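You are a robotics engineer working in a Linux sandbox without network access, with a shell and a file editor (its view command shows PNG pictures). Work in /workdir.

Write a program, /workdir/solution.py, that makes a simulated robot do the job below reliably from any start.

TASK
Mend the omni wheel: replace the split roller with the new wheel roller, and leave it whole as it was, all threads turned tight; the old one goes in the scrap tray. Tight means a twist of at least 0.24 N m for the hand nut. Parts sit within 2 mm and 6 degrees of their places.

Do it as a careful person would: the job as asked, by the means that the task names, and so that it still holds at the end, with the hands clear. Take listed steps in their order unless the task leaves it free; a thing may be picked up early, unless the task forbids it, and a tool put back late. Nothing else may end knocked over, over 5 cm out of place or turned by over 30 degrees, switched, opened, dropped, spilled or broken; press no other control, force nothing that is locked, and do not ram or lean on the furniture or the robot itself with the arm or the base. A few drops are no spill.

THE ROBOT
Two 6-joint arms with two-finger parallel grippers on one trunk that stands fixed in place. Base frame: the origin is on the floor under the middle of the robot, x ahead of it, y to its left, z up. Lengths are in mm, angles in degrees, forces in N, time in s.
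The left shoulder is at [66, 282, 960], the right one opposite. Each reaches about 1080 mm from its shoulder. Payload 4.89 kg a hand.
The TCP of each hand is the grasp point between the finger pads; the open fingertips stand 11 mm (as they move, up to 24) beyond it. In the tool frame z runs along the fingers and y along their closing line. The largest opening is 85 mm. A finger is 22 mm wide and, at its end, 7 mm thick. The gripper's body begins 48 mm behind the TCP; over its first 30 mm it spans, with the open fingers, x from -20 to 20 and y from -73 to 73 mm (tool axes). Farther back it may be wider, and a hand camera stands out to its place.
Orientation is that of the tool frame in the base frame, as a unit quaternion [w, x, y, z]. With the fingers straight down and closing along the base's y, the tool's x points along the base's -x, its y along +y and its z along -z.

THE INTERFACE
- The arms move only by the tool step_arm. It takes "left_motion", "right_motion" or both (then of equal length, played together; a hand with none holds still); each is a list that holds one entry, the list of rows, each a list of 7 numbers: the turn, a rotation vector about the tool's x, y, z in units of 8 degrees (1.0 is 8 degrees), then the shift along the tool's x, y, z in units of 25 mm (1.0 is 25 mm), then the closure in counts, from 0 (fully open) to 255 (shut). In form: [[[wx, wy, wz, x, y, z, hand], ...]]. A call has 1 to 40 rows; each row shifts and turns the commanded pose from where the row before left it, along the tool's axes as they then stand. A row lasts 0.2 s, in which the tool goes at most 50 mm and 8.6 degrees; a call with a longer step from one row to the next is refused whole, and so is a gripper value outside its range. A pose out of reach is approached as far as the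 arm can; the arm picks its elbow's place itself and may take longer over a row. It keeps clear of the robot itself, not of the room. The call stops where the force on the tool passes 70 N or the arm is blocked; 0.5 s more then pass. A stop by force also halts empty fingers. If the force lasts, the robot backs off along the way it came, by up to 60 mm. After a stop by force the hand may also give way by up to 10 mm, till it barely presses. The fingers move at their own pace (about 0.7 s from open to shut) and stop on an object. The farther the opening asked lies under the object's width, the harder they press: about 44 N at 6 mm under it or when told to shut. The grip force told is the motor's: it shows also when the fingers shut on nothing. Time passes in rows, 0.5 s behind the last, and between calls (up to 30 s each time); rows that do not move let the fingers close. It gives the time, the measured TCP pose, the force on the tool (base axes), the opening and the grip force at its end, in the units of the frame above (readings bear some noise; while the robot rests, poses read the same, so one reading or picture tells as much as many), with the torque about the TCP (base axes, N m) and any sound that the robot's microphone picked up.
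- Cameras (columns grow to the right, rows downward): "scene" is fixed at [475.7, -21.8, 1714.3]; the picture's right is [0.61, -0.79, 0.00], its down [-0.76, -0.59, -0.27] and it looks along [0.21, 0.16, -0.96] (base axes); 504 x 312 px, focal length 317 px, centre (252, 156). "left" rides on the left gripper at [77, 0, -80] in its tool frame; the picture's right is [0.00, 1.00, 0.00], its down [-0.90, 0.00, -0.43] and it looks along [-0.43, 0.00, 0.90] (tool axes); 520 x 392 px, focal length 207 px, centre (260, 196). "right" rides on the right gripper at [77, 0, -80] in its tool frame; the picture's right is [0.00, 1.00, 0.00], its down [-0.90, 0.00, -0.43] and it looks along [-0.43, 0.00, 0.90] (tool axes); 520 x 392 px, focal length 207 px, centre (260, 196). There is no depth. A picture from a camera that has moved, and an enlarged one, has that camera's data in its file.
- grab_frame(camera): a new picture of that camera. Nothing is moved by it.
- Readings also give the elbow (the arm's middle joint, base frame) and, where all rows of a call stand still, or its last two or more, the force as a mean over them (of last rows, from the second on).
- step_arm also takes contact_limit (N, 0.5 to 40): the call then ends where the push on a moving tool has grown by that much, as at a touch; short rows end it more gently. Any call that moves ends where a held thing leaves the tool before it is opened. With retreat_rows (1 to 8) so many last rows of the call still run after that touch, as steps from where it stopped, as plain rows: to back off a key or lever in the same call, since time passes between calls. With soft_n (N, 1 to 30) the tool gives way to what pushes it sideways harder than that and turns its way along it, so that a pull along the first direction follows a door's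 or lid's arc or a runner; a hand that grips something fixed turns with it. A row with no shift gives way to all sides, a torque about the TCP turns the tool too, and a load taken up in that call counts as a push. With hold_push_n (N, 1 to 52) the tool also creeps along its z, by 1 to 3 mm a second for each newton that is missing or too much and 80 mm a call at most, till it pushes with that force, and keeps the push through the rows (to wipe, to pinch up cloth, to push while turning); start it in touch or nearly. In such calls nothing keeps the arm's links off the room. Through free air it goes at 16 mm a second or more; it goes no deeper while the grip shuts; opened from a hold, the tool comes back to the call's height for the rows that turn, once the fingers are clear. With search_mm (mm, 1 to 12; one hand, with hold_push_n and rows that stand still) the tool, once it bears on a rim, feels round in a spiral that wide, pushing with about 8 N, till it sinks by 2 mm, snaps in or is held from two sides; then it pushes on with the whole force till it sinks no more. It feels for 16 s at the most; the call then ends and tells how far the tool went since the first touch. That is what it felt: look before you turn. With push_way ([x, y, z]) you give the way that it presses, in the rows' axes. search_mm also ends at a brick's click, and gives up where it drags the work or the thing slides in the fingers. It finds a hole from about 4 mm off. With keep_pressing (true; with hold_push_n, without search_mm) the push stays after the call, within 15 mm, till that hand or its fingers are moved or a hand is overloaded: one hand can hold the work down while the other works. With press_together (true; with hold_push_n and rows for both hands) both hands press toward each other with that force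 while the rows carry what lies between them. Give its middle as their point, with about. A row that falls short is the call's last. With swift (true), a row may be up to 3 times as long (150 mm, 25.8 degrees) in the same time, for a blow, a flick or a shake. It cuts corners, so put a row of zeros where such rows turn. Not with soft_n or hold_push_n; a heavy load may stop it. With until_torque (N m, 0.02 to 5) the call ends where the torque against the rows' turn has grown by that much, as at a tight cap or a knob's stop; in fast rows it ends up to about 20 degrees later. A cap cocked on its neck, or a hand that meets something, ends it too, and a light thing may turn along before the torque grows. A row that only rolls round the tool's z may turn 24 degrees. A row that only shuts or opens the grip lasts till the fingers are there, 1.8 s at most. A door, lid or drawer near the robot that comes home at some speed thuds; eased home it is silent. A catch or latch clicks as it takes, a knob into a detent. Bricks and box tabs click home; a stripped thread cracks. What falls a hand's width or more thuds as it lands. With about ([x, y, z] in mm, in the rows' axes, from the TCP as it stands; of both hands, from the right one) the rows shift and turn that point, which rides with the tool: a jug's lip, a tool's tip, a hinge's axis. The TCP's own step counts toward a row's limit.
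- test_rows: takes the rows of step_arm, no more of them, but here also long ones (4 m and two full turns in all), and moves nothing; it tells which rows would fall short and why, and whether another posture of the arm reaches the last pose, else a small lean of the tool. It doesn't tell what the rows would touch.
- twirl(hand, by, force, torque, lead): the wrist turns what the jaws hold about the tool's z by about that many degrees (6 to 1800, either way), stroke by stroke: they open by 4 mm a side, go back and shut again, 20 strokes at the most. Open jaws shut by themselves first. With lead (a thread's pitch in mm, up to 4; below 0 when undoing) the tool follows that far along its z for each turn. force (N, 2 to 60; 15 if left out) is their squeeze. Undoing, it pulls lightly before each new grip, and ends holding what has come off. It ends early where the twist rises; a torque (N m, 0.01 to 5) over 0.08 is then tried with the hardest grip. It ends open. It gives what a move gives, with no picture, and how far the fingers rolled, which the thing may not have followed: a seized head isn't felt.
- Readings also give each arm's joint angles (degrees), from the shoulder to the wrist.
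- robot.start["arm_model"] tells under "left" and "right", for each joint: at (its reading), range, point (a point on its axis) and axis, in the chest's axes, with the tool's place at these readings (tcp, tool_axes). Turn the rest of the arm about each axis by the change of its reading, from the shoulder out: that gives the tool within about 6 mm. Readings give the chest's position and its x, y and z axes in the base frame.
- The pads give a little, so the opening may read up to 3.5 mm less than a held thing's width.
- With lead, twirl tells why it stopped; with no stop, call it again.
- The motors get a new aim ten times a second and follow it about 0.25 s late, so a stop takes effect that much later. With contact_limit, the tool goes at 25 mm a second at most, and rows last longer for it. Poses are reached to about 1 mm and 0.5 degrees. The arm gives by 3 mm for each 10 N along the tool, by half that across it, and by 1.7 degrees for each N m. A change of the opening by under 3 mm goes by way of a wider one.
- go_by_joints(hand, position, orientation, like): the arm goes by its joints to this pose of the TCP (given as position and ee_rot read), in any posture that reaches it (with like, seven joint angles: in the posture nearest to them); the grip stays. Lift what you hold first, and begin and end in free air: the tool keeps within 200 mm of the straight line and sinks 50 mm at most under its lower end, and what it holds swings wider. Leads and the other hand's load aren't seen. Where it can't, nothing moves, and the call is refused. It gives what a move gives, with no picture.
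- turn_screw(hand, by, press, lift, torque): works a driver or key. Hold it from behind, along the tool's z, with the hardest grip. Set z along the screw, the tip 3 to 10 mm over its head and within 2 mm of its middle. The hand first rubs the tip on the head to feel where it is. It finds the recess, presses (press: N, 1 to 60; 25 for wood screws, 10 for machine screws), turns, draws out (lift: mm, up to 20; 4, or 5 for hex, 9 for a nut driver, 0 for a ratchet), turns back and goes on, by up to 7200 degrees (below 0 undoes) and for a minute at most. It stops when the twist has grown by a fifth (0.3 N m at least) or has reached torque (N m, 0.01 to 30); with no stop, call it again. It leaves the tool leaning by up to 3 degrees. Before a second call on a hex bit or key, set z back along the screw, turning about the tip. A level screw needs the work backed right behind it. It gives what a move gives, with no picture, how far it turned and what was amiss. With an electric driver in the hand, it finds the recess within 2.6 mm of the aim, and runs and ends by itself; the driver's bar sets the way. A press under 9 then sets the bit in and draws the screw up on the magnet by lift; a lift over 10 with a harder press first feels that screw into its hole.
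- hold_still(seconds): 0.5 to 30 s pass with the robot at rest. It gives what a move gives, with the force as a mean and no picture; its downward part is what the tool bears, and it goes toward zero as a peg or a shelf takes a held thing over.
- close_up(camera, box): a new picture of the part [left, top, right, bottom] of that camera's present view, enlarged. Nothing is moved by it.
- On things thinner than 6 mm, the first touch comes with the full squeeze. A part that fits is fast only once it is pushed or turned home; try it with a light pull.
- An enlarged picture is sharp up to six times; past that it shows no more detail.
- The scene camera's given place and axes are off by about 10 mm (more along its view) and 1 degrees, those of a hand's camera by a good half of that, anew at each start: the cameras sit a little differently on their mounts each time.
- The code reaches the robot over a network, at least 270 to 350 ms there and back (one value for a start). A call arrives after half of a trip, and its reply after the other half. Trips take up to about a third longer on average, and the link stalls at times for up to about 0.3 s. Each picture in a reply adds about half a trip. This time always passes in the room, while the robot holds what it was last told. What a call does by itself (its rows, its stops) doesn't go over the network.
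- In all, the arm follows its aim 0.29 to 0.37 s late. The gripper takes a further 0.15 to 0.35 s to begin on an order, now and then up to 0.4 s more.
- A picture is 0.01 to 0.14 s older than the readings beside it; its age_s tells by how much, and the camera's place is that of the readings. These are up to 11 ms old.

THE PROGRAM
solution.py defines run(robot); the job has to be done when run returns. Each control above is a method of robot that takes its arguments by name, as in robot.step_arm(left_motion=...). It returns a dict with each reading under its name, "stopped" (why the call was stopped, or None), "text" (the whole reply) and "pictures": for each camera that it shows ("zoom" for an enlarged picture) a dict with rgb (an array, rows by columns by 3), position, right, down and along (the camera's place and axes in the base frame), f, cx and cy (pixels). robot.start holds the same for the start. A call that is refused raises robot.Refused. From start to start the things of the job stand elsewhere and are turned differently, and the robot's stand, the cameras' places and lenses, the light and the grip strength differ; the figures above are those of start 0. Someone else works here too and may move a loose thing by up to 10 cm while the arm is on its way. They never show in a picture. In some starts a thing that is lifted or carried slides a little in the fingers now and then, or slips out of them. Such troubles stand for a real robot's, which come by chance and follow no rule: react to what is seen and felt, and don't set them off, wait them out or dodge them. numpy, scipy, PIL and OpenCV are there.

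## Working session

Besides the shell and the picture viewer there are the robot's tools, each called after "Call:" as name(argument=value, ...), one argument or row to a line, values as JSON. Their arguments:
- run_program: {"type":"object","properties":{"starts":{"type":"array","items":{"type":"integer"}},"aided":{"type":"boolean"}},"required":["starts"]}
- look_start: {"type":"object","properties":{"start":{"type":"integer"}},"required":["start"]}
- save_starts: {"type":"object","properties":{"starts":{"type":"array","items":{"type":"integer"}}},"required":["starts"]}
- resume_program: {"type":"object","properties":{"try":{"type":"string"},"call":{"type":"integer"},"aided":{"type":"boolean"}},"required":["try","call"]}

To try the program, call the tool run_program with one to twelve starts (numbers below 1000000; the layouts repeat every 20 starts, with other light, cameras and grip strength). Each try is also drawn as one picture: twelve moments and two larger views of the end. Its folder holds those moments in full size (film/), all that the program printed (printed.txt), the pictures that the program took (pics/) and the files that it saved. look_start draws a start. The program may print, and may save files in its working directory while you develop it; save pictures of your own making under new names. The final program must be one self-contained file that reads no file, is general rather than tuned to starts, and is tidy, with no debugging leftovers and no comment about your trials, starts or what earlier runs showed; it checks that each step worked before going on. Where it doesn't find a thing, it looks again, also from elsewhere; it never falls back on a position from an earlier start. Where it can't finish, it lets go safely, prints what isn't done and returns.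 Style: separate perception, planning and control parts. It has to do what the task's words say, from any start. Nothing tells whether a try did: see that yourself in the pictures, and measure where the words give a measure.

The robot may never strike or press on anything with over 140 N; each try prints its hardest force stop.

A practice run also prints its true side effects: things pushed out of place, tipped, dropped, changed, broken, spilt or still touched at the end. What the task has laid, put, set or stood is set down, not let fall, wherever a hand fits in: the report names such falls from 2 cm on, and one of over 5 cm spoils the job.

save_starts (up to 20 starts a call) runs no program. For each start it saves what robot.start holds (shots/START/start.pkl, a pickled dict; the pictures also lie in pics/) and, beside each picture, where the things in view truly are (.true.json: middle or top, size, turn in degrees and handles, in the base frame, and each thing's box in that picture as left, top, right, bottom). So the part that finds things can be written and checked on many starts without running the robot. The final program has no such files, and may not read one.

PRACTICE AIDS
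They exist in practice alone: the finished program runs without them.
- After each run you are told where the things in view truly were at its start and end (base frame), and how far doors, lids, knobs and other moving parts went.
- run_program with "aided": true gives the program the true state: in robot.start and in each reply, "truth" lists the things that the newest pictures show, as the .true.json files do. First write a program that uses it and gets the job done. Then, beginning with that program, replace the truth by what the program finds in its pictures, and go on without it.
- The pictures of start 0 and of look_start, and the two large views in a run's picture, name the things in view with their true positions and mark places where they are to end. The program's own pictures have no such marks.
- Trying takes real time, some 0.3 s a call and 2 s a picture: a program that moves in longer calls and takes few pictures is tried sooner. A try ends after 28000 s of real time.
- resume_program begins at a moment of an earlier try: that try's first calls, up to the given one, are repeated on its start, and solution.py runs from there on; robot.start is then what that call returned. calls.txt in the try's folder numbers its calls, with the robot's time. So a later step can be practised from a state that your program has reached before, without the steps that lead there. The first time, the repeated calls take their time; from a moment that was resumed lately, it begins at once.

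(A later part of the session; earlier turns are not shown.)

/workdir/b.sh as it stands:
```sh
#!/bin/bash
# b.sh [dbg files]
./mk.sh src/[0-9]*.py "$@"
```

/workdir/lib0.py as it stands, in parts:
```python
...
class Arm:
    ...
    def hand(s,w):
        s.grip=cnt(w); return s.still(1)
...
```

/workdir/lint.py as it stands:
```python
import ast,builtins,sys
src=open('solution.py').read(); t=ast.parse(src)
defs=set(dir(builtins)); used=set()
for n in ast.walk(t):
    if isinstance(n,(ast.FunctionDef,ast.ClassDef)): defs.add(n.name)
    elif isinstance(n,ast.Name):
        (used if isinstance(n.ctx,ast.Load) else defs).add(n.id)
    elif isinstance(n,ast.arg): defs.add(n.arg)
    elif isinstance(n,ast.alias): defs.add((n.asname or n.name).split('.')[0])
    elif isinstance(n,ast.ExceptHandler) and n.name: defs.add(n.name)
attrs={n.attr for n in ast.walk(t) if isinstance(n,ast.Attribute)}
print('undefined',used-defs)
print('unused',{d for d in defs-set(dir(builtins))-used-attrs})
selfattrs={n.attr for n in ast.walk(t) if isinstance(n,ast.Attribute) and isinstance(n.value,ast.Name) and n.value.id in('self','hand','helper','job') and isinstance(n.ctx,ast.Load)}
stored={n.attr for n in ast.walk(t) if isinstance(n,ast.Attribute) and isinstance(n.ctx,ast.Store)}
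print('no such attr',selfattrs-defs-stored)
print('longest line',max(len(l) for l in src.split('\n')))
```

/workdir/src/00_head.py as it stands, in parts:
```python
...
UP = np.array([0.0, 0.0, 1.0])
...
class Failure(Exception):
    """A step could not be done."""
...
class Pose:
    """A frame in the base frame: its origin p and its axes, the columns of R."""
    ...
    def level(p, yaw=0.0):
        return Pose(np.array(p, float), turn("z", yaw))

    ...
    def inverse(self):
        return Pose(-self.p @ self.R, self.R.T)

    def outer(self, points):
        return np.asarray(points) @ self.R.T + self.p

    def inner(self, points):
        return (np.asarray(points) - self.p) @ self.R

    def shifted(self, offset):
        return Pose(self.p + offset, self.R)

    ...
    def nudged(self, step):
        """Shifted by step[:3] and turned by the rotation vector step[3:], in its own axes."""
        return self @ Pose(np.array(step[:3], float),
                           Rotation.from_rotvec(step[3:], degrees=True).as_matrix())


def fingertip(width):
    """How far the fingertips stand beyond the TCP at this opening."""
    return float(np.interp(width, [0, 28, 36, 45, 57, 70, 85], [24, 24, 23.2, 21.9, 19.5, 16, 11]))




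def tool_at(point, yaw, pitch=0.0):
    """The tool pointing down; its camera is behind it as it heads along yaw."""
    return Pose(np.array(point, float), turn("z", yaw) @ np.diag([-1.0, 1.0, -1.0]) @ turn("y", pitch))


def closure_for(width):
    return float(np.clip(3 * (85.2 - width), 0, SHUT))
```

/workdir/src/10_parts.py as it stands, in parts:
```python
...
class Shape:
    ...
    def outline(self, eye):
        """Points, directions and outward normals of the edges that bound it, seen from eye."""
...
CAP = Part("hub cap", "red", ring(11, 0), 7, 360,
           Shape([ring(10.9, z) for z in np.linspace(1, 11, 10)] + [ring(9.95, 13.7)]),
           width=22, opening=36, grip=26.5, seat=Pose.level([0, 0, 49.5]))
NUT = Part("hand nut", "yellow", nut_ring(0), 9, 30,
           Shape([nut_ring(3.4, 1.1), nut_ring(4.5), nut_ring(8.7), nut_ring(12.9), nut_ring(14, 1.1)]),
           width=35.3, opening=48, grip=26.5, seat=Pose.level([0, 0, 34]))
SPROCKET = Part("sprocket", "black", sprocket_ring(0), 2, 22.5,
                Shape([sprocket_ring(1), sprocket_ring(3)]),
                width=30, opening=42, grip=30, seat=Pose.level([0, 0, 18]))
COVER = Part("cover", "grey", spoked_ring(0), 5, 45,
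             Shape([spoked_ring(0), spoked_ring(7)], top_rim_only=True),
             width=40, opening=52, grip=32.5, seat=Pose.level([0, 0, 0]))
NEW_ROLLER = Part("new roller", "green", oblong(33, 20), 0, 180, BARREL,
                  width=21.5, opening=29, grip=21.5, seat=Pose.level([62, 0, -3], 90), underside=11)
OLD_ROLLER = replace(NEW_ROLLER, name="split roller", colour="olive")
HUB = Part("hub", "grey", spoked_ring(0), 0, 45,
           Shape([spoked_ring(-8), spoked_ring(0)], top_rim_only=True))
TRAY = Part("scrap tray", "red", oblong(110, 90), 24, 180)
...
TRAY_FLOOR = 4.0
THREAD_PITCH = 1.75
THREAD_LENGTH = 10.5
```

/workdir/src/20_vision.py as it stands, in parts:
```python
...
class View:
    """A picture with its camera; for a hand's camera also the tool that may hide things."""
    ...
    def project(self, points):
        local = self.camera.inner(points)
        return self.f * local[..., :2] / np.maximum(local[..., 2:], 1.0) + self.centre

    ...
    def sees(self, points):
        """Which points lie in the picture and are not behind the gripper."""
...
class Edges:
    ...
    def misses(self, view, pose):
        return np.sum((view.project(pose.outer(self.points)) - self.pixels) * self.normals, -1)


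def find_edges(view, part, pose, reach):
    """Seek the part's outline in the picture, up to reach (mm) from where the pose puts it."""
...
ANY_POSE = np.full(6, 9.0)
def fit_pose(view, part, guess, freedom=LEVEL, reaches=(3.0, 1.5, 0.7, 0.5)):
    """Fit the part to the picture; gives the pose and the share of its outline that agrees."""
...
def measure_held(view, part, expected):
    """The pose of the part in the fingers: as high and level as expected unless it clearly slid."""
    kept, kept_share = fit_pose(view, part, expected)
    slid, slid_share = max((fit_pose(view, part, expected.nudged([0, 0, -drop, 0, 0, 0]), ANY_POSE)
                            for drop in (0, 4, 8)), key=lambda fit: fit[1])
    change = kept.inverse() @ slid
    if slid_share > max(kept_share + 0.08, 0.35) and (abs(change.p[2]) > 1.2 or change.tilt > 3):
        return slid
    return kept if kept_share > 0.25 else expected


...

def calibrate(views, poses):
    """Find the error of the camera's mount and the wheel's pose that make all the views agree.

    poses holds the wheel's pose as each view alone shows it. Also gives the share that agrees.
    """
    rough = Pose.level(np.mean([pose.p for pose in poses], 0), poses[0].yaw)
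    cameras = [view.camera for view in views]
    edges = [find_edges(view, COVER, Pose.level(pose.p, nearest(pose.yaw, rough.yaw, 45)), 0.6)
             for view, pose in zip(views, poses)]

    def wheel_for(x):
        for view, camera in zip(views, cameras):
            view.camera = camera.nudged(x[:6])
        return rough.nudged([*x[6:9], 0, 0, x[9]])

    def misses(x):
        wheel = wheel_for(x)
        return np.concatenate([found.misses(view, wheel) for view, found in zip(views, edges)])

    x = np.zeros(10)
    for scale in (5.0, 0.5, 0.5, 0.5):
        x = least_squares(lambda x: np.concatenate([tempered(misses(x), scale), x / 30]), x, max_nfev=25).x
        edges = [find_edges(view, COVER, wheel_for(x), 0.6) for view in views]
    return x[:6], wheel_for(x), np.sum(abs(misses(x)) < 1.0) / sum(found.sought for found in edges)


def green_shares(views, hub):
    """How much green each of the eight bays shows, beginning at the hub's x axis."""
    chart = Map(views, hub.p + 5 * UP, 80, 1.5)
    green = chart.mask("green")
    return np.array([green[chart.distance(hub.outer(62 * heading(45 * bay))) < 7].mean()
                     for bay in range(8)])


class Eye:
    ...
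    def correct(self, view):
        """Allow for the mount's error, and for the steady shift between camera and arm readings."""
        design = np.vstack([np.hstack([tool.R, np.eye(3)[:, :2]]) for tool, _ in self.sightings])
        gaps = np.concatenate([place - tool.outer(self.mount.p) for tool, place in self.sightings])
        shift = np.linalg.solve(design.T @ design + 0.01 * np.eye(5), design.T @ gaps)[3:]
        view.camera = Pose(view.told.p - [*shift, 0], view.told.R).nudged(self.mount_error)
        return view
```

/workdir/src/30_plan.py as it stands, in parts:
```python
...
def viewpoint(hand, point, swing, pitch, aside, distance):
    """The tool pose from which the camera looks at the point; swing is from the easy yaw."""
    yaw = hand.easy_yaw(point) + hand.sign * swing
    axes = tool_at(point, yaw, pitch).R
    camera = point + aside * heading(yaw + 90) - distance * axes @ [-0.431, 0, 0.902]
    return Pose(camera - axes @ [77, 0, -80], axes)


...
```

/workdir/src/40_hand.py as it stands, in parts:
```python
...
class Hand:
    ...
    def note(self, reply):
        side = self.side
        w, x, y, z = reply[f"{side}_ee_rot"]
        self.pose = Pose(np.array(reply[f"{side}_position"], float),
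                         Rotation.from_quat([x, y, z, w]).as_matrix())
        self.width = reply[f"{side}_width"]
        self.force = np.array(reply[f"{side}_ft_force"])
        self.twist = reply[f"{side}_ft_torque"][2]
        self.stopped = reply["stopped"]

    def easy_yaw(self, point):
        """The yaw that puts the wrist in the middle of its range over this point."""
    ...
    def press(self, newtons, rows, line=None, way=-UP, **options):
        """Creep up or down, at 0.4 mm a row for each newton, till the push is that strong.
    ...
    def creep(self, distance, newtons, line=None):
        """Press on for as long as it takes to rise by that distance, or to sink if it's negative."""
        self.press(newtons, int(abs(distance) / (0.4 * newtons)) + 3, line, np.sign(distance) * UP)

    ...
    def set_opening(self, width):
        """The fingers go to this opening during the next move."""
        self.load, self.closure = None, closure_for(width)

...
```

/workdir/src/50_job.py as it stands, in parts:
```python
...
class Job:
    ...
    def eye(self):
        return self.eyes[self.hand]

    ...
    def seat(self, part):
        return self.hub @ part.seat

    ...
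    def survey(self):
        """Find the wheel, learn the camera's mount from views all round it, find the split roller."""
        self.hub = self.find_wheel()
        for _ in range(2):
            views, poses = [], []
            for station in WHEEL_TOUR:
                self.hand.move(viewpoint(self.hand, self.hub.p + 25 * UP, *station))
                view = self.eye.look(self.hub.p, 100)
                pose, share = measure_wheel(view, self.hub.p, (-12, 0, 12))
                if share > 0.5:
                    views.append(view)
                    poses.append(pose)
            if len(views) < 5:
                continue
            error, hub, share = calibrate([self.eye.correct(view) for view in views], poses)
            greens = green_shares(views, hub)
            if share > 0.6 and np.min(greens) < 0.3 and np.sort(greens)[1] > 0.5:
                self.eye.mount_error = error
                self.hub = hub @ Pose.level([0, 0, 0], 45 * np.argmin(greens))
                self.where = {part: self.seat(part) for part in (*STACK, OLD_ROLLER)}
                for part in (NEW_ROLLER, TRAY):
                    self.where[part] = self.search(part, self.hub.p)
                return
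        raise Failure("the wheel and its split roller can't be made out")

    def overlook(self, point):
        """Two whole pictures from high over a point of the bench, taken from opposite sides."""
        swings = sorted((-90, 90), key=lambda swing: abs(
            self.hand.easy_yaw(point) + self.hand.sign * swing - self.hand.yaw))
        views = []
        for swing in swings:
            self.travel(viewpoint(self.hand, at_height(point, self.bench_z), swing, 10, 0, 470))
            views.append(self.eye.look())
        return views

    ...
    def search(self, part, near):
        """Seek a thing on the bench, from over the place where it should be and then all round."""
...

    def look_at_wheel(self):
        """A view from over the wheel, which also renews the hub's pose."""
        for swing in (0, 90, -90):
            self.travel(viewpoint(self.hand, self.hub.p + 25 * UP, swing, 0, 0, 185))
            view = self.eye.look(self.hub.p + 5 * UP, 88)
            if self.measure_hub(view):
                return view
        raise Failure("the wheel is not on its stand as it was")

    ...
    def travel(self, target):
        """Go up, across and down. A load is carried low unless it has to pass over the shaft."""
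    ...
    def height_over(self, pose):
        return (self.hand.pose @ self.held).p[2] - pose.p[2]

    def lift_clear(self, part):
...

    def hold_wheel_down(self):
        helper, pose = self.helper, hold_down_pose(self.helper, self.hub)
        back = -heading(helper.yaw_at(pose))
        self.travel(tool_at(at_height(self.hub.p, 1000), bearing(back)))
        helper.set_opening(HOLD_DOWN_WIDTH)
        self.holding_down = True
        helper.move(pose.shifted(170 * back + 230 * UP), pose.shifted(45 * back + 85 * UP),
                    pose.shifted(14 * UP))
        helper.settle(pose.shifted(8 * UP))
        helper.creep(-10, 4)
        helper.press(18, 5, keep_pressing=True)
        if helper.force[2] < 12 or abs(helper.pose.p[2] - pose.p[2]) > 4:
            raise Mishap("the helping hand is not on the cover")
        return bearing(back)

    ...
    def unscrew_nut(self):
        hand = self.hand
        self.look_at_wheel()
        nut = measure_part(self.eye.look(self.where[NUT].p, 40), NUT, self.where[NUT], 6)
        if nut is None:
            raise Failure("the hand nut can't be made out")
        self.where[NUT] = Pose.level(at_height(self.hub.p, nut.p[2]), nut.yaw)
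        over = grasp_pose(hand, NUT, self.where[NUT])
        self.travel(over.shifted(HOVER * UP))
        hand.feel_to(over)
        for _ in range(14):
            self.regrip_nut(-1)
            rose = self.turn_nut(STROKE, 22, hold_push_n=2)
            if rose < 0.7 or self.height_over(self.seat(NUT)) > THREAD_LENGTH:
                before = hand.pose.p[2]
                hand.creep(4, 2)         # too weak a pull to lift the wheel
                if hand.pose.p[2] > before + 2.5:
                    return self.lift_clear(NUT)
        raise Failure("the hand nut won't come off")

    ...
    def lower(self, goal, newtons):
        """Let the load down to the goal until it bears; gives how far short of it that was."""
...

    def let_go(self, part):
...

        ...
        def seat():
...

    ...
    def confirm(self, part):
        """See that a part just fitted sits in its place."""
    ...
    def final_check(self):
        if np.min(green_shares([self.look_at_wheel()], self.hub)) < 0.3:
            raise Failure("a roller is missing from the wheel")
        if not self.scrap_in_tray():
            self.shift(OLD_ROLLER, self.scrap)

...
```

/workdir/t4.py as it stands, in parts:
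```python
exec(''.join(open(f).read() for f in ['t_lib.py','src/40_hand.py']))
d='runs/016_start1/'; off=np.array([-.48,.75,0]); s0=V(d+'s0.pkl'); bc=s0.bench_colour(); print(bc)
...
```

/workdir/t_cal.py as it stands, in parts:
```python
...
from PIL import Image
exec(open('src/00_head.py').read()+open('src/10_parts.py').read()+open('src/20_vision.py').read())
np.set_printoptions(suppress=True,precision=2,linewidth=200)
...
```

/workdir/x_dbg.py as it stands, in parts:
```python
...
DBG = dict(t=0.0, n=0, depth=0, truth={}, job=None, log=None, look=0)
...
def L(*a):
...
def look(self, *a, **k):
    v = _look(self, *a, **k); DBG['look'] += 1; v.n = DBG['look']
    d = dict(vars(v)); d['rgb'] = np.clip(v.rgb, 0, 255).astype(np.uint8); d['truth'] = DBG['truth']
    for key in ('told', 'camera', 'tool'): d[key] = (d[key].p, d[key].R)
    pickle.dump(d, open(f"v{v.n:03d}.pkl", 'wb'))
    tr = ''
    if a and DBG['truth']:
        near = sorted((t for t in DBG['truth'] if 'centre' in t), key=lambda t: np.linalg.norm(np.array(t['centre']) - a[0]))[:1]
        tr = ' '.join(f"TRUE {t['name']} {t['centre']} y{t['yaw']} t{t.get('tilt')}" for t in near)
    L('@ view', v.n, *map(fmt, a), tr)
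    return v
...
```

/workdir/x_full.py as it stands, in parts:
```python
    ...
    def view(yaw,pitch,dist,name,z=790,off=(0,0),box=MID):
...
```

```bash
cd /workdir && cat > t_lib.py <<'EOF'
import sys,pickle,time,glob,os,re
from PIL import Image
exec(''.join(open(f).read() for f in sorted(glob.glob('src/[0-3]*.py'))))
np.set_printoptions(suppress=True,precision=2,linewidth=200)
PARTS={p.name:p for p in (CAP,NUT,SPROCKET,COVER,NEW_ROLLER,OLD_ROLLER,HUB,TRAY)}
def load(f): return pickle.load(open(f,'rb'))
def V(run,n):
    d=load(f'runs/{run}/v{int(n):03d}.pkl'); v=View.__new__(View); v.__dict__.update(d); v.rgb=v.rgb.astype(np.float32)
    for k in('told','camera','tool'): setattr(v,k,Pose(*d[k]))
    return v
def draw(view,items,sc=2,reach=.5,label=''):
    im=cv2.resize(np.clip(view.rgb,0,255).astype(np.uint8),None,fx=sc,fy=sc,interpolation=cv2.INTER_CUBIC)
    for part,pose in items:
        e=find_edges(view,part,pose,reach); ms=e.misses(view,pose)
        pts=part.shape.outline(pose.inner(view.camera.p))[0]; pts=pose.outer(pts); pts=pts[view.sees(pts)]
        for u in view.project(pts): cv2.circle(im,tuple(np.round((u+.5)*sc-.5).astype(int)),1,(0,0,255),-1)
        for u,m in zip(e.pixels,ms): cv2.circle(im,tuple(np.round((u+.5)*sc-.5).astype(int)),1,(0,255,255) if abs(m)<1 else (255,0,255),-1)
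    cv2.putText(im,label,(4,14),0,.5,(255,255,0),1)
    return im
def save(ims,cols=2,f='v/a.png'):
    h=max(i.shape[0] for i in ims); w=max(i.shape[1] for i in ims)
    ims=[np.pad(i,((0,h-i.shape[0]),(0,w-i.shape[1]),(0,0))) for i in ims]
    while len(ims)%cols: ims.append(ims[0]*0)
    Image.fromarray(np.vstack([np.hstack(ims[i:i+cols]) for i in range(0,len(ims),cols)])).save(f)
def held_cases(run):
    for l in open(f'runs/{run}/log.txt'):
        m=re.search(r'measure_held view(\d+) ([a-z ]+?) <\[([^\]]*)\] y(\S+) t',l)
        if m: yield int(m[1]),PARTS[m[2]],Pose.level([float(x) for x in m[3].split()],float(m[4]))
EOF
cat > vw.py <<'EOF'
# vw.py run cols scale n n n   (or run:n)
exec(open('t_lib.py').read())
run,cols,sc=sys.argv[1],int(sys.argv[2]),float(sys.argv[3])
save([draw(V(*(n.split(':') if ':' in n else (run,n))),[],sc,label=n) for n in sys.argv[4:]],cols)
EOF
cat > t5.py <<'EOF'
exec(open('t_lib.py').read())
ims=[]
for run in sys.argv[1:]:
    for n,part,exp in held_cases(run):
        v=V(run,n)
        kept,ks=fit_pose(v,part,exp)
        slid,ss=max((fit_pose(v,part,exp.nudged([0,0,-d,0,0,0]),ANY_POSE) for d in(0,4,8)),key=lambda f:f[1])
        c=kept.inverse()@slid
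        print(run[4:],n,f'{part.name:13s}',(kept.p-exp.p)@v.tool.R,f'{ks:.2f} | {ss:.2f}',(slid.p-kept.p)@v.tool.R,f'tilt {c.tilt:.1f}')
        if 'start13' in run and n in(17,37,40,52,59,48): ims.append(draw(v,[(part,kept)],1,label=str(n)))
save(ims,3)
EOF
python t5.py 018_start1 018_start13 018_start6
```

```text
start1 17 hub cap       [0.22 0.18 0.  ] 0.66 | 0.70 [ 1.92  0.44 -7.51] tilt 32.2
start1 23 hand nut      [-1.01 -0.14 -0.01] 0.75 | 0.79 [-0.33  0.01  0.28] tilt 0.9
start1 28 sprocket      [-0.52 -0.51  0.  ] 0.65 | 0.67 [-0.26  0.07  0.47] tilt 0.3
start1 33 cover         [-0.18  0.04 -0.  ] 0.93 | 0.94 [ 0.01  0.   -0.09] tilt 0.2
start1 37 split roller  [ 0.25 -0.19 -0.  ] 0.72 | 0.73 [ 0.29  0.01 -0.55] tilt 3.3
start1 40 new roller    [-0.32 -0.43 -0.  ] 0.61 | 0.65 [ 0.65 -0.03 -1.01] tilt 3.4
start1 45 cover         [ 0.22 -0.12  0.  ] 0.77 | 0.78 [-0.01 -0.04  0.19] tilt 0.2
start1 49 sprocket      [-0.16 -0.57 -0.  ] 0.59 | 0.63 [-0.06 -0.21 -0.61] tilt 2.5
start1 53 hand nut      [ 0.19 -0.06 -0.  ] 0.69 | 0.70 [-0.4  -0.01  0.34] tilt 1.3
start1 57 hub cap       [-0.19 -0.18  0.  ] 0.69 | 0.72 [-0.28 -0.14  0.38] tilt 1.2
start13 17 hub cap       [1.58 0.01 0.01] 0.61 | 0.62 [-0.89 -0.01  1.19] tilt 0.3
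start13 23 hand nut      [1.26 0.7  0.03] 0.45 | 0.80 [-1.07 -0.14  1.32] tilt 0.6
start13 28 sprocket      [-0.59 -0.01  0.  ] 0.56 | 0.66 [-0.38 -0.18  0.86] tilt 1.1
start13 33 cover         [-0.28 -0.09  0.  ] 0.82 | 0.90 [-0.25  0.09  0.57] tilt 0.3
start13 37 split roller  [-0.16 -0.5  -0.  ] 0.30 | 0.30 [ 3.96 -0.94 -6.78] tilt 11.0
start13 40 new roller    [ 0.28  0.45 -0.  ] 0.57 | 0.67 [ 0.22  0.06 -0.45] tilt 2.4
start13 41 new roller    [ 0.11  0.06 -0.01] 0.64 | 0.67 [-0.04  0.02  0.1 ] tilt 1.1
start13 43 new roller    [-0.05 -0.32  0.03] 0.67 | 0.68 [0.   0.02 0.03] tilt 1.0
start13 48 cover         [-0.31 -0.31  0.  ] 0.69 | 0.83 [-0.38  0.12  0.83] tilt 0.7
start13 52 sprocket      [ 0.13  0.24 -0.  ] 0.60 | 0.66 [-0.48  0.    0.78] tilt 0.7
start13 59 hand nut      [-0.46 -0.11  0.  ] 0.77 | 0.80 [-0.3  -0.01  0.34] tilt 0.5
start13 63 hub cap       [ 0.32  0.01 -0.  ] 0.76 | 0.76 [-1.04 -0.1   1.53] tilt 1.1
start6 17 hub cap       [0.71 0.54 0.01] 0.71 | 0.73 [-1.04 -0.05  1.11] tilt 1.3
start6 23 hand nut      [0.06 0.55 0.02] 0.80 | 0.84 [-0.63  0.05  0.68] tilt 0.7
start6 28 sprocket      [ 0.31 -0.46  0.  ] 0.54 | 0.63 [-0.62  0.06 -0.17] tilt 3.8
start6 33 cover         [-0.11 -0.17  0.01] 0.89 | 0.91 [-0.12  0.    0.29] tilt 0.2
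start6 37 split roller  [-0.47 -0.05  0.  ] 0.45 | 0.77 [-0.18 -0.01  0.11] tilt 2.4
start6 41 new roller    [0.02 0.83 0.  ] 0.59 | 0.66 [ 0.82 -0.04 -1.28] tilt 4.0
start6 46 cover         [-0.03  0.52  0.01] 0.73 | 0.77 [-0.16 -0.04  0.32] tilt 0.3
start6 53 sprocket      [-0.22  0.18  0.  ] 0.53 | 0.51 [-0.2   0.19 -0.84] tilt 3.7
start6 57 hand nut      [0.08 0.44 0.  ] 0.74 | 0.77 [-0.47  0.02  0.44] tilt 1.1
start6 61 hub cap       [0.27 0.83 0.  ] 0.75 | 0.70 [-1.26  0.05  1.24] tilt 2.1
```

View /workdir/v/a.png

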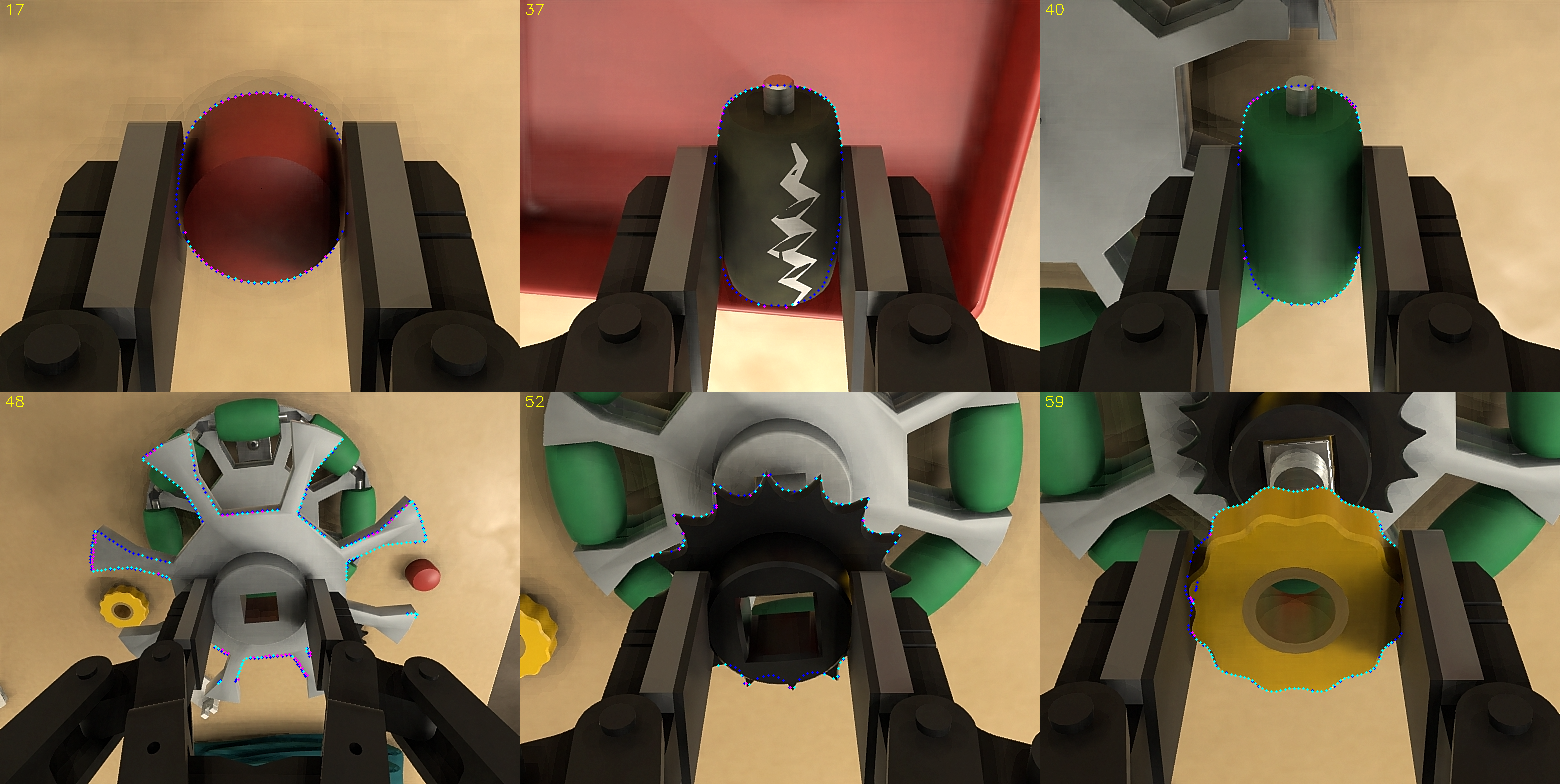

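```bash
cd /workdir && python - <<'EOF'
import re
def sub(f,a,b):
    s=open(f).read(); assert s.count(a)==1,(f,a,s.count(a)); open(f,'w').write(s.replace(a,b))
sub('src/00_head.py','11]))\n\n\n\n\ndef tool_at','11]))\n\n\ndef tool_at')
s=open('src/00_head.py').read(); open('src/00_head.py','w').write(s.rstrip('\n')+'\n\n\n')
for f in ('10_parts','20_vision','30_plan','40_hand'):
    s=open(f'src/{f}.py').read(); open(f'src/{f}.py','w').write(s.strip('\n')+'\n\n\n')
s=open('src/50_job.py').read(); open('src/50_job.py','w').write(s.strip('\n')+'\n')
sub('src/10_parts.py','THREAD_PITCH = 1.75\n','CAP_TOP = 63.5\n')
V='src/20_vision.py'
sub(V,"max(kept_share + 0.08, 0.35) and (abs(change.p[2]) > 1.2 or change.tilt > 3)","max(kept_share + 0.15, 0.4) and (abs(change.p[2]) > 2 or change.tilt > 6)")
sub(V,'''def calibrate(views, poses):''','''def calibrate(views, poses, height=None):''')
sub(V,'''    poses holds the wheel's pose as each view alone shows it. Also gives the share that agrees.
''','''    poses holds the wheel's pose as each view alone shows it; height is its z if that is known.
    Also gives the share of the cover's rim that agrees.
''')
sub(V,"return rough.nudged([*x[6:9], 0, 0, x[9]])","return rough.nudged([*x[6:8], x[8] if height is None else height - rough.p[2], 0, 0, x[9]])")
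H='src/40_hand.py'
sub(H,'''        self.stopped = reply["stopped"]
''','''        self.stopped = reply["stopped"]
        self.heard_snap = "snap" in reply["text"]
''')
J='src/50_job.py'
sub(J,'''            error, hub, share = calibrate([self.eye.correct(view) for view in views], poses)
            greens''','''            _, self.hub, _ = calibrate([self.eye.correct(view) for view in views], poses)
            error, hub, share = calibrate([self.eye.correct(view) for view in views], poses, self.feel_height())
            greens''')
sub(J,'''    def overlook(self, point):''','''    def feel_height(self):
        """The hub's height, by a touch of the fingertips on the cap."""
        self.hand.set_opening(4)
        touch = tool_at(self.hub.p + (CAP_TOP + fingertip(4)) * UP, self.hand.yaw)
        self.travel(touch.shifted(12 * UP))
        short = self.lower(touch, 3)
        if abs(short) > 6:
            raise Failure("the hub cap is not where it was seen")
        return self.hub.p[2] + short

    def overlook(self, point):''')
sub(J,'''        for swing in (0, 90, -90):
            self.travel(viewpoint(self.hand, self.hub.p + 25 * UP, swing, 0, 0, 185))''','''        for swing in swings:
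            self.travel(viewpoint(self.hand, self.hub.p + 25 * UP, swing, 0, 0, 185))''')
sub(J,"def look_at_wheel(self):","def look_at_wheel(self, swings=(0, 90, -90)):")
sub(J,"        if np.min(green_shares([self.look_at_wheel()], self.hub)) < 0.3:","        views = [self.look_at_wheel((swing, swing + 20)) for swing in (0, 90, -90)]\n        if np.min(green_shares(views, self.hub)) < 0.4:")
sub(J,'''            if rose < 0.7 or self.height_over(self.seat(NUT)) > THREAD_LENGTH:
                before = hand.pose.p[2]
                hand.creep(4, 2)         # too weak a pull to lift the wheel
                if hand.pose.p[2] > before + 2.5:
                    return self.lift_clear(NUT)
''','''            if (rose < 0.7 or self.height_over(self.seat(NUT)) > THREAD_LENGTH) and self.comes_away():
                return self.lift_clear(NUT)
''')
sub(J,'''    def hold_wheel_down(self):''','''    def comes_away(self):
        """Pull too weakly to lift the wheel; tells whether the gripped part follows."""
        before = self.hand.pose.p[2]
        self.hand.creep(4, 2)
        return self.hand.pose.p[2] > before + 2.5

    def hold_wheel_down(self):''')
sub(J,'''            for _ in range(2):
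                self.hand.press(20, 8)
                if self.height_over(seat) < 2:
                    self.let_go(part)
                    return self.confirm(part)
            self.lift_clear(part)
''','''            for newtons in (20, 28):
                self.hand.press(newtons, 8)
                if self.hand.heard_snap:
                    break
            if self.height_over(seat) < 2 and not self.comes_away():
                self.let_go(part)
                return self.confirm(part)
            self.lift_clear(part)
''')
# debug: truth of the held part in the tool frame
sub('x_dbg.py',"    L('@ view', v.n,","""    load = self.hand.load
    if load and DBG['truth']:
        near = min((t for t in DBG['truth'] if 'centre' in t), key=lambda t: np.linalg.norm(np.array(t['centre']) - self.hand.pose.outer([0, 0, 21])))
        tr = f"HELD {near['name']} intool {self.hand.pose.inner(near['centre']).round(1)} y{near['yaw']} t{near.get('tilt')}"
    L('@ view', v.n,""")
EOF
python - <<'EOF'
import pickle
d=pickle.load(open('/workdir/shots/1/start.pkl','rb')); print(list(d)); print(d['text'][:200])
EOF
./b.sh x_dbg.py && python lint.py
```

```text
['stopped', 'text', 'time', 'left_position', 'left_ee_rot', 'left_ft_force', 'left_ft_torque', 'left_width', 'left_gripper_force', 'left_joint angles', 'left_elbow', 'right_position', 'right_ee_rot', 'right_ft_force', 'right_ft_torque', 'right_width', 'right_gripper_force', 'right_joint angles', 'right_elbow', 'chest position', 'chest axes', 'pictures', 'arm_model']
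time: 0.0
left_position: [575.7, 273.1, 1055.1]
left_ee_rot: [0.0, 0.0, 1.0, 0.0]
left_ft_force: [0.4, -0.6, 0.6]
left_ft_torque: [0.0, -0.01, 0.0]
left_width: 85.2
left_gripper_force: 0.1
left_joint 
1388 solution.py
undefined set()
unused {'__getattr__', '__matmul__', 'TRUE_NAME', '__init__', '_'}
no such attr set()
longest line 230
```

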